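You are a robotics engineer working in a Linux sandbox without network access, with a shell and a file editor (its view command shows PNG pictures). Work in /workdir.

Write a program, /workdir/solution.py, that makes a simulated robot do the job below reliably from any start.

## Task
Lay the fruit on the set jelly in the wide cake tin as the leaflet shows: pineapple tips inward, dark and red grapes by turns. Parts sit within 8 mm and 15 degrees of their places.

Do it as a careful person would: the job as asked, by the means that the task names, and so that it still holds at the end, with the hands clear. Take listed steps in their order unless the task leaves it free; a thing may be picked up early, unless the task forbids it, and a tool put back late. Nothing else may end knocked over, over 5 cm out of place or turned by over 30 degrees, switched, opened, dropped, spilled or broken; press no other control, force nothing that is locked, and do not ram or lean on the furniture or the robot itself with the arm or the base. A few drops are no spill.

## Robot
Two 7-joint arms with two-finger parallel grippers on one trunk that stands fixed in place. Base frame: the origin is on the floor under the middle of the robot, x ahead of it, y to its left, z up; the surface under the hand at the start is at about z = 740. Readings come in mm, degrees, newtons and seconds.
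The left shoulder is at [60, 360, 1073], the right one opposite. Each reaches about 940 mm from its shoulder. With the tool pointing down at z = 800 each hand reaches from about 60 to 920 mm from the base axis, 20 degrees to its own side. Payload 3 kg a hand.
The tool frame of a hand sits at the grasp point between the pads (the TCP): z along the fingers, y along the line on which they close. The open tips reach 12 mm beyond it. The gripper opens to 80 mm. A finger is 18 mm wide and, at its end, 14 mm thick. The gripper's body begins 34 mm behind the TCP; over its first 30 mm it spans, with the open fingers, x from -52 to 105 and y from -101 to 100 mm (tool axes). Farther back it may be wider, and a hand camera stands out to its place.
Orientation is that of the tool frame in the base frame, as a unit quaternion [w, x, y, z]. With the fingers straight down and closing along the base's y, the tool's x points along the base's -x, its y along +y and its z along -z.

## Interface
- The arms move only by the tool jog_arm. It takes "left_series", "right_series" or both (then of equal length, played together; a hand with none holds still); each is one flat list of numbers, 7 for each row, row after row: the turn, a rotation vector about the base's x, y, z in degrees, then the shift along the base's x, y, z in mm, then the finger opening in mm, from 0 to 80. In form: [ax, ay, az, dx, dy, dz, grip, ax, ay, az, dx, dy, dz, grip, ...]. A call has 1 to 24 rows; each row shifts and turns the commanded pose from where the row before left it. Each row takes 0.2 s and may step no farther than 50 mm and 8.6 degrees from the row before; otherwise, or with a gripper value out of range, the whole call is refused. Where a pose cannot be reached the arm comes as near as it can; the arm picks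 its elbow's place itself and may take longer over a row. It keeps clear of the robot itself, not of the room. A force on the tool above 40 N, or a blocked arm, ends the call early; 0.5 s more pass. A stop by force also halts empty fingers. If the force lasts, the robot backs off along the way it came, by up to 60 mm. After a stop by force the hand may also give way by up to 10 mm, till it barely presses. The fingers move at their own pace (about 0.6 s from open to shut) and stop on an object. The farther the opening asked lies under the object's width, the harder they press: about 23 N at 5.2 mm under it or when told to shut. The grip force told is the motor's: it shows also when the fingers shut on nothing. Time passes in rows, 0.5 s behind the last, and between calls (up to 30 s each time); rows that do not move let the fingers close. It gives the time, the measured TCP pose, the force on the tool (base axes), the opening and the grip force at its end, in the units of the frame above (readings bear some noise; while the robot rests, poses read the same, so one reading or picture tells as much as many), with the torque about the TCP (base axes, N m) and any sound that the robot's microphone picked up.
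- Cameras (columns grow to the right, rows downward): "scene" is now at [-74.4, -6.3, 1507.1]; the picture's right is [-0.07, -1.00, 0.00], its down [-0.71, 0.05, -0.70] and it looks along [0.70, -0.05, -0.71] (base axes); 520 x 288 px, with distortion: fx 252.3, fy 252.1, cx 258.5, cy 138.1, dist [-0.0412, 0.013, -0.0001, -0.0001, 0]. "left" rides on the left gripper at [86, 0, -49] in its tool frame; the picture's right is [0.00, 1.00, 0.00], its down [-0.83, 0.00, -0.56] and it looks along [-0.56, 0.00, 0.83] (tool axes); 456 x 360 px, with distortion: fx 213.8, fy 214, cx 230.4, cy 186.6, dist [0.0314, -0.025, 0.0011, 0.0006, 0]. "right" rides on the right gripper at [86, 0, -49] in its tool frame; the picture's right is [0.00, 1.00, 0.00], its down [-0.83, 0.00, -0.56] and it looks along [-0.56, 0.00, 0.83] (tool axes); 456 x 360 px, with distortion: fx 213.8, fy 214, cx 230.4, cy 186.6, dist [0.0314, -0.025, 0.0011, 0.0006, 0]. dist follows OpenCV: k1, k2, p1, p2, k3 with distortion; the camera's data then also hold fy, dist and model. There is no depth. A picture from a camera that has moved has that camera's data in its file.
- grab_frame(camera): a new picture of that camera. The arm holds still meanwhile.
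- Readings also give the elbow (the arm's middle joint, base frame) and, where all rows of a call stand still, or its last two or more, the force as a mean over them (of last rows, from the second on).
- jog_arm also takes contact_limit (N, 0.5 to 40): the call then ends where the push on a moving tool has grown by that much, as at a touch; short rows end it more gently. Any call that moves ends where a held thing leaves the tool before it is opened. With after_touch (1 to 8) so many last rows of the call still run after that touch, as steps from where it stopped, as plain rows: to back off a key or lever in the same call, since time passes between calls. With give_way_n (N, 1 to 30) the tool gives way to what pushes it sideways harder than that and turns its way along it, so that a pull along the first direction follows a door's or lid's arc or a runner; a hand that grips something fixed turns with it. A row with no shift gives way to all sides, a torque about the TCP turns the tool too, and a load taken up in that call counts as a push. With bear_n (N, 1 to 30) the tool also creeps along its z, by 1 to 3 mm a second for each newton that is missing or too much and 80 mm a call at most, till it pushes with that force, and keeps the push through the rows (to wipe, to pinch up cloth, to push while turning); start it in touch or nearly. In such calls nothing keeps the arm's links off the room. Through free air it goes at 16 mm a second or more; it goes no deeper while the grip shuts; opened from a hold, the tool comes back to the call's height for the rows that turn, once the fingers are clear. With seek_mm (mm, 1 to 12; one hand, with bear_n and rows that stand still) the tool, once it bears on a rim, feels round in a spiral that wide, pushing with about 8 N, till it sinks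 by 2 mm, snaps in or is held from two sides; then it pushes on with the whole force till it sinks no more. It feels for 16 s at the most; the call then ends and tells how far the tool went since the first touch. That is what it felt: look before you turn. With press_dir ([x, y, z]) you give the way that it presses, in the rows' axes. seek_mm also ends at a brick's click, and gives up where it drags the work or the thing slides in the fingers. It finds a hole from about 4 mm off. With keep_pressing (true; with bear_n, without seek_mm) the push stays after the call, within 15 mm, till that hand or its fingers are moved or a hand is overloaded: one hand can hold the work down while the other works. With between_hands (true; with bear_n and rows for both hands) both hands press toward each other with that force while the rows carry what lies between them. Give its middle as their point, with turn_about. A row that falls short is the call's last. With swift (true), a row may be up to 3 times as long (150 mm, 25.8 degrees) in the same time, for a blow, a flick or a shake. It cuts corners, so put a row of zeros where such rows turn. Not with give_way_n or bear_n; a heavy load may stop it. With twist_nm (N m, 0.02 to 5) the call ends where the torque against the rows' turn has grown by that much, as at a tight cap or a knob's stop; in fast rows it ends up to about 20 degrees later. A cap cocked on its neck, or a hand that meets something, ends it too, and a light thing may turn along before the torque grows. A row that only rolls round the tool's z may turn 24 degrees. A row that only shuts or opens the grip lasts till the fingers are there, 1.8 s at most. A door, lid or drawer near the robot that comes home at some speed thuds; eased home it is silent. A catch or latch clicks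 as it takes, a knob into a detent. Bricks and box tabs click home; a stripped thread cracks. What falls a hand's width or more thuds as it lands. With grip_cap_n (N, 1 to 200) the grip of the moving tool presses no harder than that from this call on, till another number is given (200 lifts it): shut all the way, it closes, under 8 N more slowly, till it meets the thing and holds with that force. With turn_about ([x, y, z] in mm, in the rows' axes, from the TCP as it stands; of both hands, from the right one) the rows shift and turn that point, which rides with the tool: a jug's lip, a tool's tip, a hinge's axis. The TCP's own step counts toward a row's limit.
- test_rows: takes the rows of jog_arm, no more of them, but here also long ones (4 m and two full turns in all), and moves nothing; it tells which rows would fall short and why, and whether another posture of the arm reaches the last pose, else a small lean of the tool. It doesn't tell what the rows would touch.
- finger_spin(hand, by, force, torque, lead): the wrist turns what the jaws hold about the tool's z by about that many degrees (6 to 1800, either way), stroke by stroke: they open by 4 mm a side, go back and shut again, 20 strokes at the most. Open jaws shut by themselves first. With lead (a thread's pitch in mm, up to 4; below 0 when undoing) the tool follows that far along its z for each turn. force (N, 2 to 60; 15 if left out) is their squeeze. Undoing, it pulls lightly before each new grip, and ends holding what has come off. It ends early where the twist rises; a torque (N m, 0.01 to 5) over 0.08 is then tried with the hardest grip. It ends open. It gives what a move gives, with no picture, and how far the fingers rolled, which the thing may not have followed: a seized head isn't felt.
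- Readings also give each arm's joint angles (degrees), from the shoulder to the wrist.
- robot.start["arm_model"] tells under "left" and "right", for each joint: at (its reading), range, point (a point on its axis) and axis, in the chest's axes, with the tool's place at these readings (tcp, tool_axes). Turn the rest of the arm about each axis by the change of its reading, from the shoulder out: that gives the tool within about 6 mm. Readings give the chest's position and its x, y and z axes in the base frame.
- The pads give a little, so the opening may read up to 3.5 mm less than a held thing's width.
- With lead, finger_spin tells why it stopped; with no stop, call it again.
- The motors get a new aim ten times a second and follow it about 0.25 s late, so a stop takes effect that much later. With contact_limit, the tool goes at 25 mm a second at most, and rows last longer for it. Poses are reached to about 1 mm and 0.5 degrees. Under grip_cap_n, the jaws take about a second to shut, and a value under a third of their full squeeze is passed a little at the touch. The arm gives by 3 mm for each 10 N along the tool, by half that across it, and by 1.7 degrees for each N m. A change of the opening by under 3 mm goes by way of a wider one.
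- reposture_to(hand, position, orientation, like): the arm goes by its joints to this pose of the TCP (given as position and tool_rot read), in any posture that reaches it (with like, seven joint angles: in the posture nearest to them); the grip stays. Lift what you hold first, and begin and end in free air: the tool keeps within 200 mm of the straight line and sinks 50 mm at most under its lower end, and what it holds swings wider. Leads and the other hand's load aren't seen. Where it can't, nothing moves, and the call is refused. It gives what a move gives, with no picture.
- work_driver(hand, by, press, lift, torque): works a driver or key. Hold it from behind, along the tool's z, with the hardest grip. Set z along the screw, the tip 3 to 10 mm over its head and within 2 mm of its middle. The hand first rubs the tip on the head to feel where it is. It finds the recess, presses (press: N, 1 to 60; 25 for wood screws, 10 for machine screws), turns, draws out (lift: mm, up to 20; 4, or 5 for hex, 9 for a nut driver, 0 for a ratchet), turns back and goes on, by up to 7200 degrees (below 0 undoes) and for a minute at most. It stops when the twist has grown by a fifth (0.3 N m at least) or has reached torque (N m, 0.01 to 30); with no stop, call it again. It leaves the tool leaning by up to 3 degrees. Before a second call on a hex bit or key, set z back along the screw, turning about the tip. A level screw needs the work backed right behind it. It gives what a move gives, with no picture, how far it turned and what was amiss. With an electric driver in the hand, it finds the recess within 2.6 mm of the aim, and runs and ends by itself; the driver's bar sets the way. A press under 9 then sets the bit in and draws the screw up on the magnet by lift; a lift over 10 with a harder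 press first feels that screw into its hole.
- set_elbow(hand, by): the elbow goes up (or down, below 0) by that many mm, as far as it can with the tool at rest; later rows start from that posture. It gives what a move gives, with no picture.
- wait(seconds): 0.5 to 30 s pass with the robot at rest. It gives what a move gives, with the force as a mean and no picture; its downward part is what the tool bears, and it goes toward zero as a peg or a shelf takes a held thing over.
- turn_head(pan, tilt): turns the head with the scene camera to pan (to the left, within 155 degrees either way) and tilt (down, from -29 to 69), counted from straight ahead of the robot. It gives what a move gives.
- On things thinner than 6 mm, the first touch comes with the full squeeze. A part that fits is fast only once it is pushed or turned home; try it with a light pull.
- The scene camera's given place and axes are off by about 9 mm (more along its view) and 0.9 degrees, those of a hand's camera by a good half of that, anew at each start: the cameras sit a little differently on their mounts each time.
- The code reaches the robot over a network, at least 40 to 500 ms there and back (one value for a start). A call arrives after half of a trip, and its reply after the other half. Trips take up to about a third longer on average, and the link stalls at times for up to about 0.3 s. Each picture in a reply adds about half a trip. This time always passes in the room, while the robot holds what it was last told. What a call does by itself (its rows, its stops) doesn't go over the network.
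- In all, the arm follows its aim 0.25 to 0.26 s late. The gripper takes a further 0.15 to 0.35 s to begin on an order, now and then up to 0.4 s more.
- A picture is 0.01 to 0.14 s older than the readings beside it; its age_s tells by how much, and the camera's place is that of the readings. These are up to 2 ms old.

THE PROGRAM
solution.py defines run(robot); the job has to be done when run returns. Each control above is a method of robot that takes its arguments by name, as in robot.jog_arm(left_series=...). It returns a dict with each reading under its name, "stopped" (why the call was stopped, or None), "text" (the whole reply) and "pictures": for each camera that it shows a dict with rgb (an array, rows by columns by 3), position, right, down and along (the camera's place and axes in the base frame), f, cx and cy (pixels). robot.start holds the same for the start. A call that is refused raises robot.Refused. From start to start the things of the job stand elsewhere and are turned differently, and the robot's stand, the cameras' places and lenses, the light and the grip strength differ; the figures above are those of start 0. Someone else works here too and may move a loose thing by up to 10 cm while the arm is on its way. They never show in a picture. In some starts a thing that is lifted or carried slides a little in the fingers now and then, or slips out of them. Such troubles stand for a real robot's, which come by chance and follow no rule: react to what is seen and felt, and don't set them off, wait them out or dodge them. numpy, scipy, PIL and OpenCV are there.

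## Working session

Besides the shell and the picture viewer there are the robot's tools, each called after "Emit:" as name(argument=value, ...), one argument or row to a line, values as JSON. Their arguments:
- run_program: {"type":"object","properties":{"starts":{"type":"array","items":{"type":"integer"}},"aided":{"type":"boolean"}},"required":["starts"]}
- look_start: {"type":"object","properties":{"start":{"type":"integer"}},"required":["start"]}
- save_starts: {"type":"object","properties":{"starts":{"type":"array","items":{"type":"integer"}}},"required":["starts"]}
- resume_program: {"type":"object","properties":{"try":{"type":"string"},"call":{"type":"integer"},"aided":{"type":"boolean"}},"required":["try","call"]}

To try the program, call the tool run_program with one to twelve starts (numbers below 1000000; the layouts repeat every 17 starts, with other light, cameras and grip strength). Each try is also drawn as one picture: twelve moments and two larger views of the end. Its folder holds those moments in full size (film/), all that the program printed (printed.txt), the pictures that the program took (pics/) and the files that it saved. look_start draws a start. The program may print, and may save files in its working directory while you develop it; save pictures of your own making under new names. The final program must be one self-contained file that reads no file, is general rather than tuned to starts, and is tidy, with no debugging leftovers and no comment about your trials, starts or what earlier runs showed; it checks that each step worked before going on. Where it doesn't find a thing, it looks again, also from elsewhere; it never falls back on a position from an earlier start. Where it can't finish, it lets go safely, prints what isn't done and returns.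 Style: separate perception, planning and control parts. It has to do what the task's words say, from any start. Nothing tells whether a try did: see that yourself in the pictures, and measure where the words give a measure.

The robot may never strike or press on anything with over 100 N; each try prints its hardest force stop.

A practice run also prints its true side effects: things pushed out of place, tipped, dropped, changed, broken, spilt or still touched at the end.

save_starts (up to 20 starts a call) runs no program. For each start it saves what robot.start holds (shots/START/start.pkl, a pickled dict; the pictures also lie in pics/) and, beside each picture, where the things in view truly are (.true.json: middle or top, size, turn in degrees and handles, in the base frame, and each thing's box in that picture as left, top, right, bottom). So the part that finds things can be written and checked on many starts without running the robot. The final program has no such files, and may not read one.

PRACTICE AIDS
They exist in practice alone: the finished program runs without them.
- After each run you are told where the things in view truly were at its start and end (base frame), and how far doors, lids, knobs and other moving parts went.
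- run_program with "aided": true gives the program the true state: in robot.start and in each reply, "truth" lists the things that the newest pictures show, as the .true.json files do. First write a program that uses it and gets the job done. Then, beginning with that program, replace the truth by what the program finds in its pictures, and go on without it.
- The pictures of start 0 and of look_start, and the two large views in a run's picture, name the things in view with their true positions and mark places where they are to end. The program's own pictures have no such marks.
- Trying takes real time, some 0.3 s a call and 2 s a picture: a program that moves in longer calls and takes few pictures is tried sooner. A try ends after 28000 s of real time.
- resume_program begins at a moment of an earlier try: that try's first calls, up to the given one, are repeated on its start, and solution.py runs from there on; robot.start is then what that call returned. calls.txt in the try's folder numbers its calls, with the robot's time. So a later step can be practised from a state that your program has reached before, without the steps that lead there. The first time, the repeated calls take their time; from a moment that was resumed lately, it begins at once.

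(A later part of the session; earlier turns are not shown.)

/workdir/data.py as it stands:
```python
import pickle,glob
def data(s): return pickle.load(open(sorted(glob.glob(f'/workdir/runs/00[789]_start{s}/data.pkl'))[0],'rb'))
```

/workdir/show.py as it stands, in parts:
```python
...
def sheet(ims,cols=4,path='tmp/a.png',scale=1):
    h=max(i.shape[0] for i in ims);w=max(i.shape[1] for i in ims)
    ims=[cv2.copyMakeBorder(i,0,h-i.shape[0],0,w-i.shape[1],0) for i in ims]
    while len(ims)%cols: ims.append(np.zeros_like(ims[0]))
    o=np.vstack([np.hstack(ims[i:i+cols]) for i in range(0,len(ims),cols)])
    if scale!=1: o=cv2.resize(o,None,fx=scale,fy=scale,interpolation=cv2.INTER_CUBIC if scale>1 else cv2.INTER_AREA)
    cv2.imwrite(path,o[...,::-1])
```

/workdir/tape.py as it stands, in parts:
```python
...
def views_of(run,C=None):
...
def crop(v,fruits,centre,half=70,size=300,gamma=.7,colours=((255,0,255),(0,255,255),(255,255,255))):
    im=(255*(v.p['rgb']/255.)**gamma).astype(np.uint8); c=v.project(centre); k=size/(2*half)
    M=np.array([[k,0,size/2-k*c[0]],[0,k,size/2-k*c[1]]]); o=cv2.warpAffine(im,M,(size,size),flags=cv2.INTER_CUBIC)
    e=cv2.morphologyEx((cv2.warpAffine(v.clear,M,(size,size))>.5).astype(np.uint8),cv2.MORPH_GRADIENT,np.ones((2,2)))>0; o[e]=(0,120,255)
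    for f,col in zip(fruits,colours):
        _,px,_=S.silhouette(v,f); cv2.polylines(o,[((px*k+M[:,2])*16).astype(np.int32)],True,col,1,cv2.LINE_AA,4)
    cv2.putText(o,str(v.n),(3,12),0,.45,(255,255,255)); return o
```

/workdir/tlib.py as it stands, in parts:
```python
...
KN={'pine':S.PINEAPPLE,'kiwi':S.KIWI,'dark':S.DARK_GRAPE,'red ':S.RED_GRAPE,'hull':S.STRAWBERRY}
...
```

```bash
cd /workdir; cat src/d_ctrl.py src/e_job.py
```

```text
# =============================================================================
# Control
# =============================================================================

MOST_ROWS, ROW_LENGTH, ROW_TURN = 24, 44.0, 8.0
GRIP_FORCE, TOUCH_FORCE = 5.0, 1.5


class Interrupted(Exception):
    """A move did not go as planned; the scene has to be looked at again."""


class Arm:
    """One arm with its hand and camera.  Every move starts from the pose last measured."""

    def __init__(self, robot, side):
        self.robot, self.side, self.camera = robot, side, Camera()
        self.opening = FULL_OPENING
        self._read(robot.start)

    def _read(self, reply):
        w, x, y, z = reply[f"{self.side}_tool_rot"]
        self.axes = Rotation.from_quat([x, y, z, w]).as_matrix()
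        self.width = reply[f"{self.side}_gripper_width"]
        self.pose = rolled(self.side, reply[f"{self.side}_position"], bearing(-self.axes[:, 0]), *slant(self.axes[2]))

    def _series(self, poses):
        position, axes, series = self.pose.position, self.axes, []
        for pose in poses:
            turning = Rotation.from_matrix(pose.axes @ axes.T).as_rotvec(degrees=True)
            series += [*turning, *(pose.position - position), self.opening]
            position, axes = pose.position, pose.axes
        return [round(float(number), 3) for number in series]

    def _jog(self, series, **options):
        """Run rows; returns why they were stopped, or None."""
        for first in range(0, len(series), 7 * MOST_ROWS):
            reply = self.robot.jog_arm(**{f"{self.side}_series": series[first:first + 7 * MOST_ROWS]}, **options)
            self._read(reply)
            if reply["stopped"]:
                return reply["stopped"]
        return None

    def can_follow(self, poses):
        """Whether the arm itself finds all of these poses in reach, one after the other."""
        legs = []
        for first, last in zip([self.pose, *poses], poses):
            parts = int(first.steps_to(last, 2000.0, 100.0)) + 1
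            legs += [first.toward(last, (index + 1) / parts) for index in range(parts)]
        try:
            reply = self.robot.test_rows(**{f"{self.side}_series": self._series(legs[:MOST_ROWS])})
        except self.robot.Refused:
            return False
        return "fall short" not in reply["text"]

    def follow(self, poses, opening=None):
        """Go through the poses in free air, easing into and out of the motion."""
        self.opening = self.opening if opening is None else opening
        corners = [self.pose, *poses]
        lengths = [first.steps_to(last, ROW_LENGTH, ROW_TURN) + 1e-6 for first, last in zip(corners, poses)]
        stations = np.r_[0, np.cumsum(lengths)]
        row_count = int(stations[-1] + 2.9)
        speeds = [min(1.0, 0.4 * (row + 1), 0.3 * (row_count - row)) for row in range(row_count)]
        rows = []
        for station in np.cumsum(speeds) / sum(speeds) * stations[-1]:
            leg = min(np.searchsorted(stations, station) - 1, len(poses) - 1)
            rows.append(corners[leg].toward(corners[leg + 1], (station - stations[leg]) / lengths[leg]))
        stopped = self._jog(self._series(rows))
        if stopped or self.pose.steps_to(poses[-1], 12.0, 5.0) > 1:
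            raise Interrupted(stopped or f"the {self.side} hand fell short")

    def settle(self, pose):
        """Go to a pose close by, unless the hand is all but there."""
        for _ in range(2):
            if self.pose.steps_to(pose, 2.5, 2.0) > 1:
                self.follow([pose])

    def lower(self, pose, creep, beyond=0.0):
        """Line up over a pose and go down to it and beyond, creeping over the last part.

        Returns whether something was touched on the way.
        """
        top, end = self.pose.position[2], pose.position[2] - beyond
        creep_from = np.clip(pose.position[2] + creep, end, top - 2)
        heights = np.r_[top - 1, np.linspace(top - 1, creep_from, int((top - creep_from) / ROW_LENGTH) + 2)[1:],
                        np.linspace(creep_from, end, int((creep_from - end) / 1.5) + 2)[1:]]
        return self._jog(self._series([pose.at_height(z) for z in heights]), contact_limit=TOUCH_FORCE) is not None

    def rise(self, z):
        if self.pose.position[2] < z - 2:
            self.follow([self.pose.at_height(z)])

    def set_opening(self, opening):
        """Open the fingers, or with 0 shut them softly on what is between them."""
        self.opening = float(np.clip(opening, 0.0, FULL_OPENING))
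        self._jog([0.0] * 6 + [self.opening] + ([0.0] * 6 + [self.opening]) * 3, grip_cap_n=GRIP_FORCE)

    def look(self):
        picture = self.robot.grab_frame(camera=self.side)["pictures"][self.side]
        return View(picture, self.camera, self.pose.position, self.axes, self.width)


# =============================================================================
# The job
# =============================================================================

SURVEY_HEIGHT, INSPECTION_HEIGHT = 290.0, 160.0     # of the TCP over the table
SURVEY_SPOTS = {"left": ((450, 580), (450, 250), (690, 250), (690, 580)),
                "right": ((450, -380), (450, -50), (690, -50), (690, -380))}
PARKED = {"left": Pose(np.array([350.0, 450.0, 1000.0])), "right": Pose(np.array([350.0, -450.0, 1000.0]))}
NEAT, PASSABLE = 0.5, 0.85                          # shares of the allowed shift and turn
MOST_MOVES = 90


class CannotFinish(Exception):
    """The job cannot go on."""


class Job:
    def __init__(self, robot):
        self.arms = {side: Arm(robot, side) for side in SIDES}
        self.layout = Layout()
        self.planner = Planner(self.layout, self.arms)
        self.active = None
        self.stopovers_in_a_row = 0

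    # ---- Getting about ------------------------------------------------------------

    def use(self, side):
        """The arm of that side, with the other one out of its way."""
        if self.active not in (None, side):
            self.park(self.arms[self.active])
        self.active = side
        return self.arms[side]

    def park(self, arm):
        arm.rise(self.layout.table + CARRY_HEIGHT)
        self.travel(arm, PARKED[arm.side], FULL_OPENING)

    def travel(self, arm, goal, opening=None):
        way = route(self.layout, arm.side, arm.pose, goal)
        if way is None:
            raise Interrupted(f"no clear way for the {arm.side} hand")
        if arm.pose.steps_to(goal, 2.5, 2.0) > 1 or opening not in (None, arm.opening):
            arm.follow(way, opening)

    def look_from(self, arm, poses):
        """A picture from the first of these poses that the hand can get to, or None."""
        arm.rise(self.layout.table + CARRY_HEIGHT)
        for pose in poses[:8]:
            way = route(self.layout, arm.side, arm.pose, pose)
            if way and arm.can_follow(way):
                arm.follow(way)
                return arm.look()
        return None

    # ---- Finding things -----------------------------------------------------------

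    def sweep(self, side, spots, yaw=0.0):
        """Pictures from high over the table."""
        arm = self.use(side)
        views = [self.look_from(arm, [rolled(side, np.r_[spot, self.layout.table + SURVEY_HEIGHT], yaw)])
                 for spot in spots]
        return [view for view in views if view]

    def survey(self):
        """Find all things, and how each camera sits on its hand."""
        layout = self.layout
        for arm in self.arms.values():
            self.park(arm)
        views = {side: self.sweep(side, SURVEY_SPOTS[side]) for side in SIDES}
        for side in SIDES:
            self.arms[side].camera.table_colour = measure_table_colour(views[side])
        find_footings(layout, views["left"] + views["right"])
        for yaw in (90.0, -90.0):
            if layout.tin is None or layout.leaflet is None:
                for side in SIDES:
                    views[side] += self.sweep(side, SURVEY_SPOTS[side], yaw)
                find_footings(layout, views["left"] + views["right"])
        if layout.tin is None or layout.leaflet is None:
            raise CannotFinish("the tin or the leaflet was not found")
        high_views = views["left"] + views["right"]
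        layout.table += np.mean([self.calibrate(side, views[side]) for side in reversed(SIDES)])
        for side in SIDES:
            calibrate(self.arms[side].camera, views[side], layout, heights_known=True)
        self.follow_footings(high_views, always=True)
        for view in views["left"] + views["right"]:
            update_fruit(layout, view)

    def calibrate(self, side, views):
        """Add close pictures to the views till they give the camera's mounting; returns the table's rise."""
        arm = self.use(side)
        sightings = [(view, fruit) for view in views for fruit in find_fruit(view, self.layout)]
        fruit = [group[0][1] for group in group_sightings(sightings, 26.0)]
        for poses in islice(calibration_poses(self.layout, side, fruit), 3):
            close_views = [view for view in (self.look_from(arm, [pose]) for pose in poses) if view]
            rise = calibrate(arm.camera, views + close_views, self.layout, heights_known=False)
            if rise is not None:
                views += close_views
                return rise
        raise CannotFinish(f"the {side} camera could not be calibrated")

    def follow_footings(self, views, always=False):
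        """Find anew those of tin, leaflet and trays that are in view and not where they were."""
        layout = self.layout

        def followed(wire, footing):
            if wire_in_view(views, wire, footing, layout.table) < 0.35:
                return footing
            if not always and still_there(views, wire, footing, layout.table):
                return footing
            return follow_footing(views, wire, footing, layout.table) or footing

        layout.leaflet = followed(LEAFLET_WIRE, layout.leaflet)
        layout.trays = [followed(TRAY_WIRE, tray) for tray in layout.trays]
        self.shift_tin(followed(TIN_WIRE, layout.tin))

    def shift_tin(self, tin):
        """Take over a new place of the tin; if it has been moved, the fruit in it has gone along."""
        layout = self.layout
        shift = np.r_[tin.middle - layout.tin.middle, 0.0]
        if np.linalg.norm(shift) > 4.0:
            layout.fruit = [replace(fruit, middle=fruit.middle + shift, sharpness=0.0)
                            if layout.in_tin(fruit.middle) else fruit for fruit in layout.fruit]
        layout.tin = tin

    def look_around(self, arm, point):
        """After a surprise: look at the table round a point from two sides."""
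        views = []
        for yaw in (azimuth(arm.side, point), azimuth(arm.side, point) + 2.6 * ROLL_MIDDLE[arm.side]):
            views.append(self.look_from(arm, viewpoints(self.layout, arm.side, point, 210.0, yaw)))
        views = [view for view in views if view]
        if views:
            self.follow_footings(views)
        for view in views:
            update_fruit(self.layout, view)

    def search_fruit(self, kind, wanted):
        """Look over the whole table, from new sides each time, till enough pieces of a kind are known."""
        for yaw, side in product((0.0, 90.0, -90.0, 180.0), SIDES):
            views = self.sweep(side, SURVEY_SPOTS[side], yaw)
            if views:
                self.follow_footings(views)
            for view in views:
                update_fruit(self.layout, view)
            if sum(fruit.kind is kind for fruit in self.layout.fruit) >= wanted:
                return
        raise CannotFinish(f"a {kind.name} was not found")

    def inspect_tin(self, arm, with_fruit=True):
        """Measure the tin, and the fruit in it, from above."""
        layout = self.layout
        before = layout.tin.middle
        for height in (INSPECTION_HEIGHT, SURVEY_HEIGHT - 50, INSPECTION_HEIGHT, SURVEY_HEIGHT):
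            view = self.look_from(arm, viewpoints(layout, arm.side, layout.tin.middle, height, arm.pose.yaw))
            tin = view and follow_footing([view], TIN_WIRE, layout.tin, layout.table)
            if tin:
                was_centred = apart(tin.middle, layout.tin.middle) < 25
                self.shift_tin(tin)
                if was_centred and height == INSPECTION_HEIGHT:
                    break
        if not tin:
            raise CannotFinish("the tin was not found again")
        if with_fruit:
            update_fruit(layout, view)
            if apart(before, tin.middle) > 4.0:
                layout.pattern_angle += pattern_twist(layout)

    # ---- Taking and laying a piece ----------------------------------------------------

    def choose_move(self, places, pieces, sides=SIDES):
        side_costs = {side: 0.5 * (side != self.active) for side in sides}
        return self.planner.move_for(places, pieces, side_costs, self.stopovers_in_a_row < 4)

    def approach(self, arm, grip, places):
        """Bring the hand over a piece and settle grip and release by a close look."""
        layout = self.layout
        for _ in range(3):
            self.travel(arm, hover(layout, grip.pose), grip.opening)
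            expected = grip.fruit
            expected.sharpness = 0.0
            update_fruit(layout, arm.look())
            seen = [fruit for fruit in layout.fruit if fruit.kind is expected.kind and fruit.sharpness > 0
                    and apart(fruit.middle, expected.middle) < 12]
            if not seen:
                layout.fruit = [fruit for fruit in layout.fruit if fruit is not expected]
                raise Interrupted(f"the {expected.kind.name} is not where it was")
            move = self.choose_move(places, seen[:1], [arm.side])
            if move is None:
                raise Interrupted(f"no grip is left on the {expected.kind.name}")
            grip, release = move
            if arm.pose.steps_to(hover(layout, grip.pose), 30.0, 45.0) <= 1:
                break
        self.travel(arm, hover(layout, grip.pose), grip.opening)
        return grip, release

    def take(self, arm, grip):
        """Grip the piece and lift it."""
        layout, height = self.layout, grip.pose.position[2]
        arm.settle(hover(layout, grip.pose))
        if abs(arm.width - grip.opening) > 1.5:
            arm.set_opening(grip.opening)
        if arm.lower(grip.pose, creep=4):
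            if arm.pose.position[2] > height + 2.5:
                raise Interrupted("the fingers met something on their way down")
            arm.rise(arm.pose.position[2] + 2.1)
        arm.set_opening(0.0)
        if not 0.55 < arm.width / width_in_grip(grip.held) < 1.25:
            arm.set_opening(grip.opening)
            raise Interrupted(f"the fingers did not get the {grip.held.kind.name}")
        layout.fruit = [fruit for fruit in layout.fruit if fruit is not grip.fruit]
        arm.rise(layout.table + CARRY_HEIGHT)

    def deliver(self, arm, held, release):
        """Carry a piece over its place and lay it down."""
        layout = self.layout
        for _ in range(4):
            self.travel(arm, hover(layout, release.pose))
            view, place = arm.look(), release.place
            held = self.check_hold(arm, view, held)
            if not place.is_stopover and not still_there([view], TIN_WIRE, layout.tin, layout.table):
                offset = place.foot[:2] - layout.tin.middle
                self.inspect_tin(arm, with_fruit=False)
                place = replace(place, foot=np.r_[layout.tin.middle + offset, place.foot[2]])
            release = self.choose_release(arm, held, place)
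            if arm.pose.steps_to(hover(layout, release.pose), 25.0, 45.0) <= 1:
                break
        self.travel(arm, hover(layout, release.pose))
        self.set_down(arm, held, release)

    def choose_release(self, arm, held, place):
        """A release on that place or, failing that, on any free spot."""
        release = (self.planner.release_for(arm.side, held, [place], 0.5)
                   or self.planner.release_for(arm.side, held, [place], -2.0)
                   or self.planner.release_for(arm.side, held, stopovers(
                       self.layout, arm.side, arm.pose.to_base(held), place.yaw, [arm.side]), 0.5))
        if release is None:
            raise CannotFinish(f"there is no room to put the {held.kind.name} down")
        return release

    def check_hold(self, arm, view, held):
        """The piece as it now sits in the fingers."""
        if arm.width < 0.5 * width_in_grip(held):
            raise Interrupted(f"the {held.kind.name} has slipped out")
        fit = fit_held(view, arm.pose.to_base(held))
        if fit.support < 0.5:
            return held
        seen = arm.pose.to_tool(fit)
        tipped = slant(seen.axes[:, 2])[0] - slant(held.axes[:, 2])[0]
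        if abs(tipped) < 6:
            seen.axes = turn(Y_AXIS, tipped) @ seen.axes
        return seen

    def set_down(self, arm, held, release):
        """Lower the piece till it touches, put right what a look shows amiss, and let go."""
        layout, pose, place = self.layout, release.pose, release.place
        arm.settle(hover(layout, pose))
        for last_try in (False, False, True):
            height = pose.position[2]
            touched = arm.lower(pose, creep=4, beyond=7)
            if not touched or arm.pose.position[2] > height + 9:
                raise Interrupted(f"the {held.kind.name} did not come down on its place")
            lying = arm.pose.to_base(held)
            lying = Fruit(held.kind, np.r_[lying.middle[:2], place.foot[2] + held.kind.height / 2], turn(Z_AXIS, lying.yaw))
            fit = fit_lying([arm.look()], lying, search=4.0)
            if fit.support > 0.5:
                lying = fit
            if last_try or place.is_stopover or place.misfit(lying) < NEAT / 2:
                break
            held = arm.pose.to_tool(lying)
            turning = 0.0 if held.kind.is_round else wrap(place.yaw - lying.yaw)
            pose = release_pose(arm.side, held, place, arm.pose.yaw + turning, pose.lean, pose.bank)
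            points = hand_points(round(arm.width), round(release.opening))
            if arm_slack(arm.side, pose) < -5 or room(layout, [pose], points, layout.fruit) < 0:
                break
            arm.rise(pose.position[2] + 6)
            arm.settle(pose.at_height(pose.position[2] + 6))
        arm.set_opening(release.opening)
        layout.fruit.append(replace(lying, sharpness=0.0))
        arm.rise(layout.table + CARRY_HEIGHT)
        update_fruit(layout, arm.look())

    def recover(self, arm):
        """Get the hand clear and empty after an interruption, and see what has become of things."""
        layout, point = self.layout, arm.pose.position
        arm.rise(layout.table + CARRY_HEIGHT)
        arm.set_opening(FULL_OPENING)
        self.look_around(arm, point)

    # ---- The steps of the leaflet -------------------------------------------------------

    def lay_one(self, step, tolerance):
        layout = self.layout
        places, pieces = sort_out(layout, step, tolerance)
        if not pieces:
            self.search_fruit(KINDS[step], len(LEAFLET_STEPS[step][2]))
            return
        pieces = [fruit for fruit in pieces if layout.in_tin(fruit.middle)] or pieces
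        move = self.choose_move(places, pieces)
        if move is None:
            raise CannotFinish(f"no way was found to lay a {KINDS[step].name}")
        arm = self.use(move[0].side)
        try:
            grip, release = self.approach(arm, move[0], places)
            self.stopovers_in_a_row = (self.stopovers_in_a_row + 1) * grip.for_stopover
            self.take(arm, grip)
            self.deliver(arm, grip.held, release)
        except Interrupted as reason:
            print(f"Looking again: {reason}.")
            self.recover(arm)

    def first_open_step(self, current):
        for step in range(len(LEAFLET_STEPS)):
            if sort_out(self.layout, step, NEAT if step >= current else PASSABLE)[0]:
                return step
        return None

    def lay_fruit(self):
        current, inspected = 0, False
        for _ in range(MOST_MOVES):
            step = self.first_open_step(current)
            if (step != current or self.active is None) and not inspected:
                self.inspect_tin(self.use("left"))
                inspected = True
            elif step is None:
                return
            else:
                current, inspected = max(current, step), False
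                self.lay_one(step, NEAT if step == current else PASSABLE)
        raise CannotFinish("too many tries were needed")


def run(robot):
    job = Job(robot)
    try:
        job.survey()
        job.inspect_tin(job.use("left"))
        job.lay_fruit()
        print("The fruit lies in the tin as the leaflet shows.")
    except (CannotFinish, Interrupted) as reason:
        print(f"Not finished: {reason}.")
    for arm in job.arms.values():
        job.park(arm)
```

```bash
cd /workdir; cat src/z_debug.py; cat exp.sh exp_lib.py tmp/e1.py; cat tape.py; cat show.py; ls runs runs/*016* | head -50
```

```text
# ---------------------------------------------------------------- debug harness
import pickle as _pickle, time as _time, traceback as _traceback
_LOG = []
_TAPE = []
_NOW = [0.0]
def log(*a):
    _LOG.append(f"[{len(_TAPE):4d} {_NOW[0]:7.1f}] " + " ".join(str(x) for x in a))
def _f(x):
    if isinstance(x, Fruit): return f"{x.kind.name.split()[0]}{np.round(x.middle,1).tolist()} yaw {x.yaw:.0f} tilt {np.degrees(np.arccos(np.clip(abs(x.axes[2,2]),0,1))):.0f} s{x.support:.2f}"
    if isinstance(x, Pose): return f"P{np.round(x.position,1).tolist()} y{x.yaw:.0f} l{x.lean:.0f} b{x.bank:.0f}"
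    if isinstance(x, Grip): return f"Grip({x.side} {_f(x.fruit)} {_f(x.pose)} open {x.opening} stop {x.for_stopover})"
    if isinstance(x, Release): return f"Release({_f(x.place)} {_f(x.pose)} open {x.opening})"
    if isinstance(x, Place): return f"Place({np.round(x.foot,1).tolist()} {x.yaw:.0f}{' stopover' if x.is_stopover else ''})"
    if isinstance(x, Footing): return f"Footing({np.round(x.middle,1).tolist()} {x.yaw:.1f} s{x.support:.2f})"
    if isinstance(x, Arm): return x.side
    if isinstance(x, (View, Layout)): return type(x).__name__
    if isinstance(x, Kind): return x.name
    if isinstance(x, (list, tuple)): return "[" + ", ".join(_f(y) for y in x[:3]) + (f" ..{len(x)}" if len(x) > 3 else "") + "]"
    if isinstance(x, (float, np.floating)): return f"{x:.2f}"
    if isinstance(x, np.ndarray): return str(np.round(x, 1).tolist())
    return str(x)[:80]
_LIMIT = 800
def _slim(r):
    r = dict(r)
    if r.get("pictures"): r["pictures"] = {k: {a: b for a, b in p.items() if a != "rgb"} for k, p in r["pictures"].items()}
    return r
class _Taped:
    def __init__(self, robot):
        self._r = robot; self.start = robot.start; self.Refused = robot.Refused
    def __getattr__(self, name):
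        def call(**kw):
            try:
                r = getattr(self._r, name)(**kw)
            except self._r.Refused as e:
                _TAPE.append((name, kw, str(e))); log("REFUSED", name, str(e)[:200]); raise
            _TAPE.append((name, kw, _slim(r)))
            if _NOW[0] > _LIMIT: raise TimeoutError("debug limit")
            _NOW[0] = r.get("time", _NOW[0])
            if name == "jog_arm":
                side = "left" if "left_series" in kw else "right"
                if _VERBOSE or r["stopped"]:
                    log("   jog", side, len(kw[side + "_series"]) // 7, np.round(r[side + "_position"], 1).tolist(), "w", r[side + "_gripper_width"], "F", r[side + "_force"], "STOP " + str(r["stopped"])[:110].replace("the force on the tool changed by as much as was asked", "touch").split("; the comm")[0] if r["stopped"] else "")
            if name == "grab_frame" and r.get("truth") and _JOB:
                _compare(r["truth"])
            if name == "test_rows" and "fall short" in r["text"]:
                log("   test_rows:", r["text"][:200].replace("\n", " "))
            return r
        return call
_JOB = []
_SEEN = {}
def _compare(truth):
    for t in truth:
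        key = (t["name"], tuple(t["centre"]), t["yaw"], t["tilt"])
        if key not in _SEEN:
            _SEEN[key] = 1
            if len(_TAPE) > 60: log("   TRUTH", *key)
_init = Job.__init__
def _init2(self, robot):
    _init(self, robot); _JOB.append(self)
Job.__init__ = _init2
_VERBOSE = True
def _trace(owner, name, args=True):
    fn = getattr(owner, name) if owner else globals()[name]
    def wrapped(*a, **k):
        if args: log(">", name, *[_f(x) for x in a[1 if owner else 0:]])
        try: r = fn(*a, **k)
        except (Interrupted, CannotFinish) as e:
            log("!", name, e); raise
        if r is not None: log("<", name, _f(r))
        return r
    if owner: setattr(owner, name, wrapped)
    else: globals()[name] = wrapped
for _owner, _names in ((Job, "survey calibrate shift_tin look_around search_fruit inspect_tin approach take deliver check_hold set_down recover lay_one"),):
    for _n in _names.split():
        if hasattr(_owner, _n): _trace(_owner, _n)
_trace(Job, "choose_move", False)
_sd = Job.set_down
def _sd2(self, arm, held, release):
    _sd(self, arm, held, release)
    near = min(self.layout.fruit, key=lambda f: apart(f.middle, release.place.foot) + 100 * (f.kind is not held.kind))
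    log("LAID", _f(near), "want", _f(release.place), "misfit %.2f" % release.place.misfit(near))
Job.set_down = _sd2
_run = run
def run(robot):
    taped = _Taped(robot)
    t0 = _time.process_time()
    if "truth" in robot.start and type(robot).__name__ != "Replay":
        robot.turn_head(pan=150, tilt=-20); robot.grab_frame(camera="scene")
    try:
        _run(taped)
    except TimeoutError:
        print("debug limit")
    except Exception:
        log(_traceback.format_exc()); print(_traceback.format_exc()[-900:])
    finally:
        L = _JOB[0].layout
        log("END table", _f(L.table), "tin", _f(L.tin), "pattern", _f(L.pattern_angle))
        for f in L.fruit: log("END", _f(f))
        print(f"calls {len(_TAPE)} time {_NOW[0]:.0f} cpu {_time.process_time() - t0:.0f}")
        if type(robot).__name__ != "Replay":
            open("log.txt", "w").write("\n".join(_LOG) + "\n")
            _pickle.dump((_slim(robot.start), _TAPE), open("tape.pkl", "wb"))
#!/bin/sh
cd /workdir; cat src/[a-d]_*.py exp_lib.py $1 > solution.py; python3 -m py_compile solution.py

import pickle
_TAPE=[]
def _slim(r):
    r = dict(r)
    if r.get("pictures"): r["pictures"] = {k: {a: b for a, b in p.items() if a != "rgb"} for k, p in r["pictures"].items()}
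    return r
class _Taped:
    def __init__(self, robot):
        self._r = robot; self.start = robot.start; self.Refused = robot.Refused
    def __getattr__(self, name):
        def call(**kw):
            r = getattr(self._r, name)(**kw); _TAPE.append((name, kw, _slim(r))); return r
        return call
OUT=[]
def say(*a): OUT.append(f"[{len(_TAPE)}] "+" ".join(str(x) for x in a))
class X:
    def __init__(s,robot,side):
        s.arm=Arm(robot,side); s.side=side; s.robot=robot
    def P(s,xy,z,yaw,lean=0): return rolled(s.side,np.r_[xy[:2],z],yaw,lean)
    def find(s,name,near):
        s.arm.look(); T=[t for t in _TAPE[-1][2].get('truth',[]) if t['name'].startswith(name)]
        return min(T,key=lambda t:apart(t['centre'],near)) if T else None
    def tip(s,lean): return 9*abs(np.sin(np.radians(lean)))+12.5*np.cos(np.radians(lean))+2
    def pick(s,t,yaw,lean,opening,extra=0):
        a=s.arm; p=s.P(t['centre'],t['foot_top_z'][0]+s.tip(lean)+extra,yaw,lean)
        a.follow([p.at_height(830)],opening); a.follow([p.at_height(p.position[2]+42)]); a.settle(p.at_height(p.position[2]+42))
        touched=a.lower(p,3); a.set_opening(0); w=a.width
        try: a.rise(830)
        except Interrupted as e: say('lost',str(e)[:60])
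        say('pick',yaw,lean,'touch',touched,'w',w,a.width,'slack %.0f'%arm_slack(s.side,p))
    def put(s,xy,yaw,lean,floor=740,spare=12):
        a=s.arm; p=s.P(xy,floor+s.tip(lean),yaw,lean)
        a.follow([p.at_height(830)]); a.follow([p.at_height(p.position[2]+35)])
        touched=a.lower(p,20,1.5); z=a.pose.position[2]; a.set_opening(a.width+spare); a.rise(830)
        say('put',yaw,lean,'touch',touched,'dz %.1f'%(z-p.position[2]),'slack %.0f'%arm_slack(s.side,p))
    def circle(s,name,near,yaws=(-150,-45,60),h=85):
        t=None
        for y in yaws:
            s.arm.follow([s.P(near,740+h,y)],80); u=s.find(name,near)
            if u: t=u; near=t['centre']
        say('state',t and (t['centre'],t['yaw'],t['tilt'],t['foot_top_z'])); return t
def run(robot):
    robot.turn_head(pan=150, tilt=-20); robot.grab_frame(camera="scene")
    try: experiment(_Taped(robot))
    except Exception:
        import traceback; say(traceback.format_exc()[-600:])
    open('log.txt','w').write('\n'.join(OUT)+'\n'); pickle.dump((_slim(robot.start),_TAPE),open('tape.pkl','wb'))
def drops(x,name,t,spot,n,opening):
    a=x.arm; rng=np.random.default_rng(1)
    for i in range(n):
        x.pick(t,-45 if name[0]!='p' else t['yaw'],0,opening)
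        p=x.P(np.array(spot)+(0,-40),830,rng.uniform(-90,0)); a.follow([p])
        v=[10,30][i%2]
        a._jog([0,0,0,0,v,0,0]+[0,0,0,0,v,0,60]*2+[0,0,0,0,0,0,60]*2 if v==10 else [0,0,0,0,-30,0,0]*2+[0,0,0,0,30,0,0]+[0,0,0,0,30,0,60]*4+[0,0,0,0,0,0,60]*2)
        a.opening=60; a.follow([x.P(spot,940,-45)],80); t=x.find(name,spot)
        t=x.circle(name,t['centre'])
def experiment(robot):
    tin=[t for t in robot.start['truth'] if t['name'][:4]=='wide'][0]['centre'][0]
    x=X(robot,'left'); a=x.arm
    def fetch(name,near,spot,opening,yaw=-45):
        a.follow([x.P(near,900,-45)]); a.follow([x.P(near,830,-45)]); t=x.find(name,near); x.pick(t,yaw,0,opening); x.put(spot,-45,0); return x.circle(name,spot)
    if tin==659:
        spot=(560,690); t=fetch('dark',(669,337),spot,40)
        for l0,l1 in ((50,-28),(50,-28),(-28,50),(-28,50),(30,-20),(40,-25)):
            x.pick(t,-45,l0,45); x.put(spot,-45,l1); t=x.circle('dark',spot)
        for cap,bear in ((1.5,2),(3,3)):
            p=x.P(t['centre'],740+17,-45); a.follow([p.at_height(830)],40); a.follow([p.at_height(790)]); a.lower(p,3)
            a._jog([0.]*28,grip_cap_n=cap); a.opening=0; say('w',a.width)
            d=heading(-45)*4
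            say(a._jog([0,0,0,0,0,0,0]*3+[0,0,0,d[0],d[1],0,0]*6,bear_n=bear),a.pose.position,a.width,_TAPE[-1][2]['left_force'])
            a.set_opening(40); a.rise(830); t=x.circle('dark',a.pose.position)
    elif tin==640:
        spot=(560,720); t=fetch('hull',(663,591),spot,55)
        for l0,l1 in ((50,-28),(-28,50),(20,-15)):
            x.pick(t,-45,l0,60); x.put(spot,-45,l1); t=x.circle('hull',spot)
        spot=(480,620); t=fetch('pine',(445,486),spot,55,15)
        for l0,l1 in ((50,-28),(-28,50)):
            x.pick(t,-45,l0,55); x.put(spot,-45,l1); t=x.circle('pine',spot)
        x.pick(t,45,45,60); x.put(spot,-45,-28); t=x.circle('pine',spot)
    elif tin==636:
        spot=(560,560); t=fetch('dark',(575,313),spot,40); drops(x,'dark',t,spot,9,45)
    else:
        spot=(480,660); t=fetch('hull',(692,623),spot,55); drops(x,'hull',t,spot,7,70)
"""load a debug run's tape: T=load(run); views_of(run, cams) gives Views in call order with .n (call index)"""
from tlib import *
import json,cv2,os,pickle
def load(run):
    start,tape=pickle.load(open(run+'/tape.pkl','rb'))
    return start,tape
def pic_numbers(run): return sorted((int(f.split('_')[0]),f.split('_')[1][:-4]) for f in os.listdir(run+'/pics') if f.endswith('.png') and not f.startswith('000') and 'scene' not in f)
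def with_pictures(run):
    start,tape=load(run); N=pic_numbers(run); k=0
    for name,kw,r in tape:
        if name=='grab_frame' and k<len(N):
            n,side=N[k]; k+=1
            r['pictures'][side]['rgb']=cv2.imread(f'{run}/pics/{n:03d}_{side}.png')[...,::-1].copy()
    return start,tape
def views_of(run,C=None):
    C=C or {h:S.Camera() for h in S.SIDES}
    start,tape=with_pictures(run); out=[]; last={h:start for h in S.SIDES}
    for i,(name,kw,r) in enumerate(tape):
        if name=='jog_arm' and isinstance(r,dict):
            for h in S.SIDES:
                if h+'_position' in r: last[h]=r
        if name=='grab_frame':
            h=kw['camera']; p=r['pictures'][h]; L=last[h]; q=L[h+'_tool_rot']
            v=S.View(p,C[h],np.array(L[h+'_position']),Rotation.from_quat([*q[1:],q[0]]).as_matrix(),L[h+'_gripper_width'])
            v.p=p; v.n=i+1; v.side=h; v.reply=r; v.truth=r.get('truth'); out.append(v)
    return out,C
class Replay:
    class Refused(Exception): pass
    def __init__(self,run):
        self.start,self.tape=with_pictures(run); self.i=0
    def __getattr__(self,name):
        def call(**kw):
            if self.i>=len(self.tape): raise TimeoutError('end of tape')
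            n,k,r=self.tape[self.i]; self.i+=1
            if n!=name: raise TimeoutError(f'diverged at {self.i}: {name} vs {n}')
            if isinstance(r,str): raise self.Refused(r)
            return r
        return call
import functools
@functools.lru_cache(None)
def calibrated(run):
    """(views with the run's own calibration, layout after survey)"""
    f=run+'/cal.pkl'
    if not os.path.exists(f):
        V,C=views_of(run); L=S.Layout(); hi=V[:8]
        for h in C: C[h].table_colour=S.measure_table_colour([v for v in hi if v.side==h])
        S.find_footings(L,hi); W={h:[v for v in V[:18] if v.side==h] for h in C}
        L.table+=np.mean([S.calibrate(C[h],W[h],L,False) for h in C])
        for h in C: S.calibrate(C[h],W[h],L,True)
        S.find_footings(L,hi)
        pickle.dump(({h:vars(C[h]) for h in C},L.table,vars(L.tin),vars(L.leaflet),[vars(t) for t in L.trays]),open(f,'wb'))
    c,table,tin,lf,tr=pickle.load(open(f,'rb'))
    C={h:S.Camera(**c[h]) for h in c}
    return views_of(run,C)[0],S.Layout(table,S.Footing(**tin),S.Footing(**lf),[S.Footing(**t) for t in tr])
def true_fruit(v):
    return [S.Fruit(KN[t['name'][:4]],np.array([*t['centre'][:2],np.mean(t['foot_top_z'])]),S.turn(S.Z_AXIS,t['yaw']),support=t['tilt']) for t in v.truth or [] if t['name'][:4] in KN]
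def crop(v,fruits,centre,half=70,size=300,gamma=.7,colours=((255,0,255),(0,255,255),(255,255,255))):
    im=(255*(v.p['rgb']/255.)**gamma).astype(np.uint8); c=v.project(centre); k=size/(2*half)
    M=np.array([[k,0,size/2-k*c[0]],[0,k,size/2-k*c[1]]]); o=cv2.warpAffine(im,M,(size,size),flags=cv2.INTER_CUBIC)
    e=cv2.morphologyEx((cv2.warpAffine(v.clear,M,(size,size))>.5).astype(np.uint8),cv2.MORPH_GRADIENT,np.ones((2,2)))>0; o[e]=(0,120,255)
    for f,col in zip(fruits,colours):
        _,px,_=S.silhouette(v,f); cv2.polylines(o,[((px*k+M[:,2])*16).astype(np.int32)],True,col,1,cv2.LINE_AA,4)
    cv2.putText(o,str(v.n),(3,12),0,.45,(255,255,255)); return o
import pickle,cv2,numpy as np,sys
def sheet(ims,cols=4,path='tmp/a.png',scale=1):
    h=max(i.shape[0] for i in ims);w=max(i.shape[1] for i in ims)
    ims=[cv2.copyMakeBorder(i,0,h-i.shape[0],0,w-i.shape[1],0) for i in ims]
    while len(ims)%cols: ims.append(np.zeros_like(ims[0]))
    o=np.vstack([np.hstack(ims[i:i+cols]) for i in range(0,len(ims),cols)])
    if scale!=1: o=cv2.resize(o,None,fx=scale,fy=scale,interpolation=cv2.INTER_CUBIC if scale>1 else cv2.INTER_AREA)
    cv2.imwrite(path,o[...,::-1])
runs:
002_start1
003_start0
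004_start0
005_start0
006_start1
007_start0
007_start5
008_start1
008_start2
008_start3
008_start4
008_start6
008_start7
008_start8
008_start9
009_start10
009_start11
009_start12
009_start13
009_start14
009_start15
009_start16
010_start0
011_start16
012_start16
013_start13
013_start16
013_start4
013_start7
014_start16
014_start4
015_start0
015_start13
015_start16
015_start4
015_start7
015_start8
016_start0
016_start16
016_start4
016_start8

runs/016_start0:
calls.txt
film.png
log.txt
printed.txt
solution.py
tape.pkl
```

```bash
cd /workdir; for s in 0 16 4 8; do echo == $s; head -c 1500 runs/016_start$s/log.txt; done; cat tlib.py; diff <(cat src/[a-d]_*.py exp_lib.py tmp/e1.py) solution.py && echo same
```

```text
== 0
[8] pick -45 0 touch False w 19.1 19.1 slack 92
[13] put -45 0 touch True dz 0.9 slack 96
[19] state ([559.0, 560.0, 748.0], 6.0, 0, [740.0, 756.0])
[24] pick -45 0 touch False w 19.2 19.2 slack 96
[34] state ([561.0, 537.0, 748.0], 7.0, 0, [740.0, 756.0])
[39] pick -45 0 touch False w 19.5 19.5 slack 95
[49] state ([561.0, 523.0, 748.0], 47.0, 0, [740.0, 756.0])
[54] pick -45 0 touch False w 19.8 19.8 slack 94
[64] state ([561.0, 540.0, 748.0], 14.0, 0, [740.0, 756.0])
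[69] pick -45 0 touch False w 19.3 19.3 slack 95
[79] state ([561.0, 524.0, 748.0], 54.0, 0, [740.0, 756.0])
[84] pick -45 0 touch False w 19.2 19.3 slack 94
[94] state ([561.0, 544.0, 748.0], 37.0, 0, [740.0, 756.0])
[99] pick -45 0 touch False w 19.6 19.6 slack 95
[109] state ([536.0, 602.0, 748.0], 42.0, 0, [740.0, 756.0])
[114] pick -45 0 touch False w 19.4 19.4 slack 95
[124] state ([559.0, 547.0, 748.0], 71.0, 0, [740.0, 756.0])
[129] pick -45 0 touch False w 19.5 19.5 slack 95
[139] state ([558.0, 532.0, 748.0], 63.0, 0, [740.0, 756.0])
[144] pick -45 0 touch False w 19.3 19.3 slack 94
[154] state ([559.0, 540.0, 748.0], 68.0, 0, [740.0, 756.0])
== 16
[8] pick -45 0 touch False w 33.2 33.2 slack 109
[13] put -45 0 touch True dz 0.4 slack 91
[19] state ([481.0, 660.0, 759.0], 6.0, 0, [740.0, 778.0])
[24] pick -45 0 touch False w 33.0 33.0 slack 92
[28] Traceback (most recent call last):
  File "solution.py", line 1352, in run
    try: experiment(_Taped(robot))
         ~~~~~~~~~~^^^^^^^^^^^^^^^
  File "solution.py", line 1391, in experiment
    spot=(480,660); t=fetch('hull',(692,623),spot,55); drops(x,'hull',t,spot,7,70)
                                                       ~~~~~^^^^^^^^^^^^^^^^^^^^^^
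  File "solution.py", line 1364, in drops
    t=x.circle(name,t['centre'])
                    ~^^^^^^^^^^
TypeError: 'NoneType' object is not subscriptable

== 4
[8] pick -45 0 touch False w 33.0 33.0 slack 122
[13] put -45 0 touch True dz 0.7 slack 114
[19] state ([562.0, 721.0, 759.0], 118.0, 0, [740.0, 778.0])
[24] pick -45 50 touch False w 33.1 33.1 slack 115
[29] put -45 -28 touch True dz 1.3 slack 112
[35] state ([553.0, 731.0, 754.0], -14.0, 107, [729.0, 779.0])
[40] pick -45 -28 touch True w 33.5 33.5 slack 112
[45] put -45 50 touch True dz 4.3 slack 117
[51] state ([569.0, 711.0, 759.0], 124.0, 0, [740.0, 778.0])
[56] pick -45 20 touch False w 32.9 32.9 slack 131
[61] put -45 -15 touch True dz 4.5 slack 110
[67] state ([570.0, 711.0, 759.0], 125.0, 0, [740.0, 778.0])
[75] pick 15 0 touch False w 26.4 26.4 slack 68
[80] put -45 0 touch True dz -0.4 slack 87
[86] state ([479.0, 620.0, 747.0], -44.0, 0, [740.0, 755.0])
[91] pick -45 50 touch False w 26.5 26.5 slack 150
[96] put -45 -28 touch True dz 4.2 slack 81
[102] state ([481.0, 615.0, 759.0], 135.0, 90, [740.0, 778.0])
[107] pick -45 -28 touch False w 24.9 24.8 slack 80
[112] put -45 50 touch False dz -0.1 slack 151
[118] state ([477.0, 623.0, 747.0], -46.0, 0, [740.0, 755.0])
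[123] pick 45 45 touch False w 37.9 37.9 slack 131
[128] put -45 -28 touch True dz 1.6 slack 81
[134] state ([487.0, 618.0, 750.0], -140.0, 90, [731.0, 770.0])
== 8
[8] pick -45 0 touch False w 19.5 19.5 slack 113
[13] put -45 0 touch True dz -0.5 slack 110
[19] state ([561.0, 689.0, 748.0], 107.0, 0, [740.0, 756.0])
[24] pick -45 50 touch False w 18.2 18.2 slack 126
[29] put -45 -28 touch False dz -2.2 slack 105
[35] state ([556.0, 694.0, 748.0], -16.0, 162, [736.0, 761.0])
[40] pick -45 50 touch True w 19.4 19.4 slack 128
[45] put -45 -28 touch True dz -0.5 slack 105
[51] state ([565.0, 685.0, 749.0], 38.0, 100, [734.0, 765.0])
[56] pick -45 -28 touch True w 19.6 19.6 slack 103
[61] put -45 50 touch False dz -0.3 slack 127
[67] state ([557.0, 693.0, 748.0], -25.0, 162, [737.0, 760.0])
[72] pick -45 -28 touch True w 19.4 19.4 slack 105
[77] put -45 50 touch False dz 0.5 slack 127
[83] state ([557.0, 696.0, 749.0], 16.0, 100, [734.0, 765.0])
[88] pick -45 30 touch True w 19.5 19.5 slack 138
[93] put -45 -20 touch False dz -2.0 slack 104
[99] state ([563.0, 687.0, 749.0], -2.0, 135, [733.0, 765.0])
[104] pick -45 40 touch True w 19.9 19.9 slack 141
[109] put -45 -25 touch False dz -0.4 slack 104
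[115] state ([569.0, 688.0, 748.0], 5.0, 180, [740.0, 756.0])
[119] w 19.6
[120] None [585.9 669.9 755.8] 19.8 [0.4, 0.2, 0.7]
[128] state ([583.0, 673.0, 749.0], 14.0, 135, [732.0, 765.0])
[132] w 20.4
[133] None [600.  658.  752.5] 20.4 [-1.0, 1.9, 2.1]
[141] state ([600.0, 657.0, 749.0], 34.0, 100, [733.0, 765.0])
import importlib.util,sys,glob,types
import numpy as np
from data import data
src=''.join(open(f).read() for f in sorted(glob.glob('/workdir/src/[a-e]_*.py')))
S=types.ModuleType('S'); sys.modules['S']=S; open('/workdir/tmp/built.py','w').write(src); exec(compile(src,'/workdir/tmp/built.py','exec'),S.__dict__)
from scipy.spatial.transform import Rotation
KN={'pine':S.PINEAPPLE,'kiwi':S.KIWI,'dark':S.DARK_GRAPE,'red ':S.RED_GRAPE,'hull':S.STRAWBERRY}
def mkview(p,cam):
    q=p['quat']; v=S.View(p,cam,np.array(p['tcp']),Rotation.from_quat([*q[1:],q[0]]).as_matrix(),p['width']); v.tag=p.get('tag'); v.p=p; return v
def draw(v,fruits,gamma=0.8):
    import cv2
    im=(255*(v.p['rgb']/255.)**gamma).astype(np.uint8)
    e=cv2.morphologyEx((v.clear>0).astype(np.uint8),cv2.MORPH_GRADIENT,np.ones((2,2)))>0; im[e]=(0,120,255)
    for f in fruits:
        _,px,_=S.silhouette(v,f); cv2.polylines(im,[(px*16).astype(np.int32)],True,(255,0,255),1,cv2.LINE_AA,4)
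        cv2.putText(im,f'{f.kind.name[0]}{f.support:.2f}',tuple(int(x) for x in px.min(0)),0,.35,(255,255,255))
    return im
import pickle
def cams(s):
    out={}
    for h in('left','right'):
        c=S.Camera(); vars(c).update(pickle.load(open(f'/workdir/tmp/cam_{s}_{h}.pkl','rb'))); out[h]=c
    return out
def views(s,*tags):
    C=cams(s); return [mkview(p,C[p['cam']]) for p in data(s)['log'] if p['tag'] in tags]
same
```

Emit:
run_program(
  starts=[4,8],
  aided=true,
)

```text
start 4: the simulator could not run this start; take another

start 8: the simulator could not run this start; take another
```

Emit:
run_program(
  starts=[21,25],
  aided=true,
)

```text
start 21: the program ran to its end; ended at 304 s after 136 calls; force stops 0; side effects: none; picture: runs/018_start21/film.png
truly, at the start (base frame, mm): wide cake tin middle [640.0, 160.0, 759.0], turned -94.0 degrees; pineapple wedge middle [473.0, 140.0, 747.0], turned -79.0 degrees; kiwi round middle [461.0, -33.0, 746.0], turned -51.0 degrees; pineapple wedge middle [540.0, 353.0, 751.0], turned 80.0 degrees; kiwi round middle [743.0, -30.0, 750.0], turned -122.0 degrees; pineapple wedge middle [555.0, 430.0, 751.0], turned -86.0 degrees; kiwi round middle [785.0, -290.0, 746.0], turned -63.0 degrees; pineapple wedge middle [445.0, 487.0, 747.0], turned 15.0 degrees; kiwi round middle [492.0, -184.0, 746.0], turned 163.0 degrees; pineapple wedge middle [693.0, 492.0, 751.0], turned 175.0 degrees; kiwi round middle [572.0, -78.0, 750.0], turned 24.0 degrees; pineapple wedge middle [595.0, 352.0, 751.0], turned -47.0 degrees; kiwi round middle [676.0, -277.0, 746.0], turned 67.0 degrees; dark grape half middle [427.0, 340.0, 748.0], turned -105.0 degrees; red grape half middle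 [604.0, -17.0, 752.0], turned 71.0 degrees; dark grape half middle [735.0, 390.0, 752.0], turned -3.0 degrees
truly, at the end (base frame, mm): wide cake tin middle [640.0, 160.0, 759.0], turned -94.0 degrees; kiwi round middle [461.0, -33.0, 746.0], turned -51.0 degrees; kiwi round middle [743.0, -30.0, 750.0], turned -122.0 degrees; kiwi round middle [785.0, -290.0, 746.0], turned -63.0 degrees; pineapple wedge middle [487.0, 619.0, 750.0], turned -137.0 degrees; kiwi round middle [492.0, -184.0, 746.0], turned 163.0 degrees; kiwi round middle [572.0, -78.0, 750.0], turned 24.0 degrees; kiwi round middle [676.0, -277.0, 746.0], turned 67.0 degrees; red grape half middle [604.0, -17.0, 752.0], turned 71.0 degrees; red grape half middle [786.0, -188.0, 752.0], turned -62.0 degrees; red grape half middle [625.0, -127.0, 752.0], turned 89.0 degrees; hulled strawberry middle [570.0, 707.0, 759.0], turned 126.0 degrees; steel fruit tray middle [660.0, 415.0, 745.0], turned -90.0 degrees; steel fruit tray middle [660.0, -115.0, 745.0], turned -90.0 degrees

start 25: the program ran to its end; ended at 355 s after 143 calls; force stops 1, the hardest at 40 N; side effects: none; picture: runs/018_start25/film.png
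truly, at the start (base frame, mm): wide cake tin middle [659.0, 84.0, 759.0], turned -90.0 degrees; pineapple wedge middle [478.0, 223.0, 747.0], turned -15.0 degrees; kiwi round middle [648.0, -106.0, 750.0], turned -21.0 degrees; pineapple wedge middle [618.0, 446.0, 751.0], turned -138.0 degrees; kiwi round middle [664.0, -222.0, 750.0], turned 34.0 degrees; pineapple wedge middle [591.0, 510.0, 747.0], turned 85.0 degrees; kiwi round middle [760.0, -101.0, 750.0], turned -78.0 degrees; pineapple wedge middle [576.0, 356.0, 751.0], turned 164.0 degrees; kiwi round middle [439.0, -62.0, 746.0], turned -46.0 degrees; pineapple wedge middle [448.0, 439.0, 747.0], turned 162.0 degrees; kiwi round middle [651.0, -414.0, 746.0], turned -73.0 degrees; pineapple wedge middle [857.0, 505.0, 747.0], turned -179.0 degrees; kiwi round middle [919.0, -171.0, 746.0], turned -145.0 degrees; dark grape half middle [670.0, 337.0, 752.0], turned 106.0 degrees; red grape half middle [748.0, -230.0, 752.0], turned -124.0 degrees; dark grape half middle [721.0, 442.0, 752.0], turned -58.0 degrees
truly, at the end (base frame, mm): wide cake tin middle [659.0, 84.0, 759.0], turned -90.0 degrees; kiwi round middle [648.0, -106.0, 750.0], turned -21.0 degrees; kiwi round middle [664.0, -222.0, 750.0], turned 34.0 degrees; pineapple wedge middle [591.0, 510.0, 747.0], turned 85.0 degrees; kiwi round middle [760.0, -101.0, 750.0], turned -78.0 degrees; kiwi round middle [439.0, -62.0, 746.0], turned -46.0 degrees; kiwi round middle [651.0, -414.0, 746.0], turned -73.0 degrees; kiwi round middle [919.0, -171.0, 746.0], turned -145.0 degrees; dark grape half middle [590.0, 650.0, 749.0], turned -12.0 degrees; red grape half middle [748.0, -230.0, 752.0], turned -124.0 degrees; red grape half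 middle [491.0, -288.0, 748.0], turned -103.0 degrees; red grape half middle [552.0, -236.0, 752.0], turned -180.0 degrees; steel fruit tray middle [660.0, 365.0, 745.0], turned -90.0 degrees; steel fruit tray middle [660.0, -165.0, 745.0], turned -90.0 degrees
```

```bash
cd /workdir; mkdir -p keep; cp -r runs/018_start21 runs/018_start25 keep/; cat runs/018_start21/log.txt runs/018_start25/log.txt | grep state; cat > t_top.py <<'E'
from tape import *
import show,sys
ims=[]
for run in ('runs/018_start21','runs/018_start25'):
    V,C=views_of(run)
    for v in V:
        for t in v.truth or []:
            if t['name'][:4] in KN and t['tilt']>20:
                ims.append(crop(v,[],np.array(t['centre']),half=50,size=200)); cv2.putText(ims[-1],str(t['tilt']),(160,12),0,.45,(255,255,0))
print(len(ims)); show.sheet(ims[:40],8)
E
OMP_NUM_THREADS=1 python3 t_top.py
```

```text
[19] state ([559.0, 719.0, 759.0], 118.0, 0, [740.0, 778.0])
[35] state ([554.0, 731.0, 754.0], -14.0, 107, [729.0, 779.0])
[51] state ([567.0, 712.0, 759.0], 126.0, 0, [740.0, 778.0])
[67] state ([570.0, 707.0, 759.0], 126.0, 0, [740.0, 778.0])
[86] state ([480.0, 620.0, 747.0], -44.0, 0, [740.0, 755.0])
[102] state ([484.0, 616.0, 759.0], 135.0, 90, [740.0, 778.0])
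[118] state ([479.0, 615.0, 747.0], -38.0, 0, [740.0, 755.0])
[134] state ([487.0, 619.0, 750.0], -137.0, 90, [731.0, 770.0])
[19] state ([561.0, 689.0, 748.0], 107.0, 0, [740.0, 756.0])
[35] state ([558.0, 694.0, 748.0], -19.0, 162, [737.0, 760.0])
[51] state ([561.0, 688.0, 749.0], 20.0, 100, [734.0, 765.0])
[67] state ([554.0, 696.0, 748.0], -2.0, 162, [737.0, 760.0])
[83] state ([557.0, 691.0, 749.0], 47.0, 100, [733.0, 765.0])
[99] state ([557.0, 687.0, 748.0], -15.0, 162, [737.0, 760.0])
[115] state ([559.0, 683.0, 749.0], -8.0, 100, [736.0, 763.0])
[128] state ([574.0, 666.0, 749.0], -13.0, 100, [736.0, 763.0])
[141] state ([590.0, 650.0, 749.0], -12.0, 100, [736.0, 763.0])
33
```

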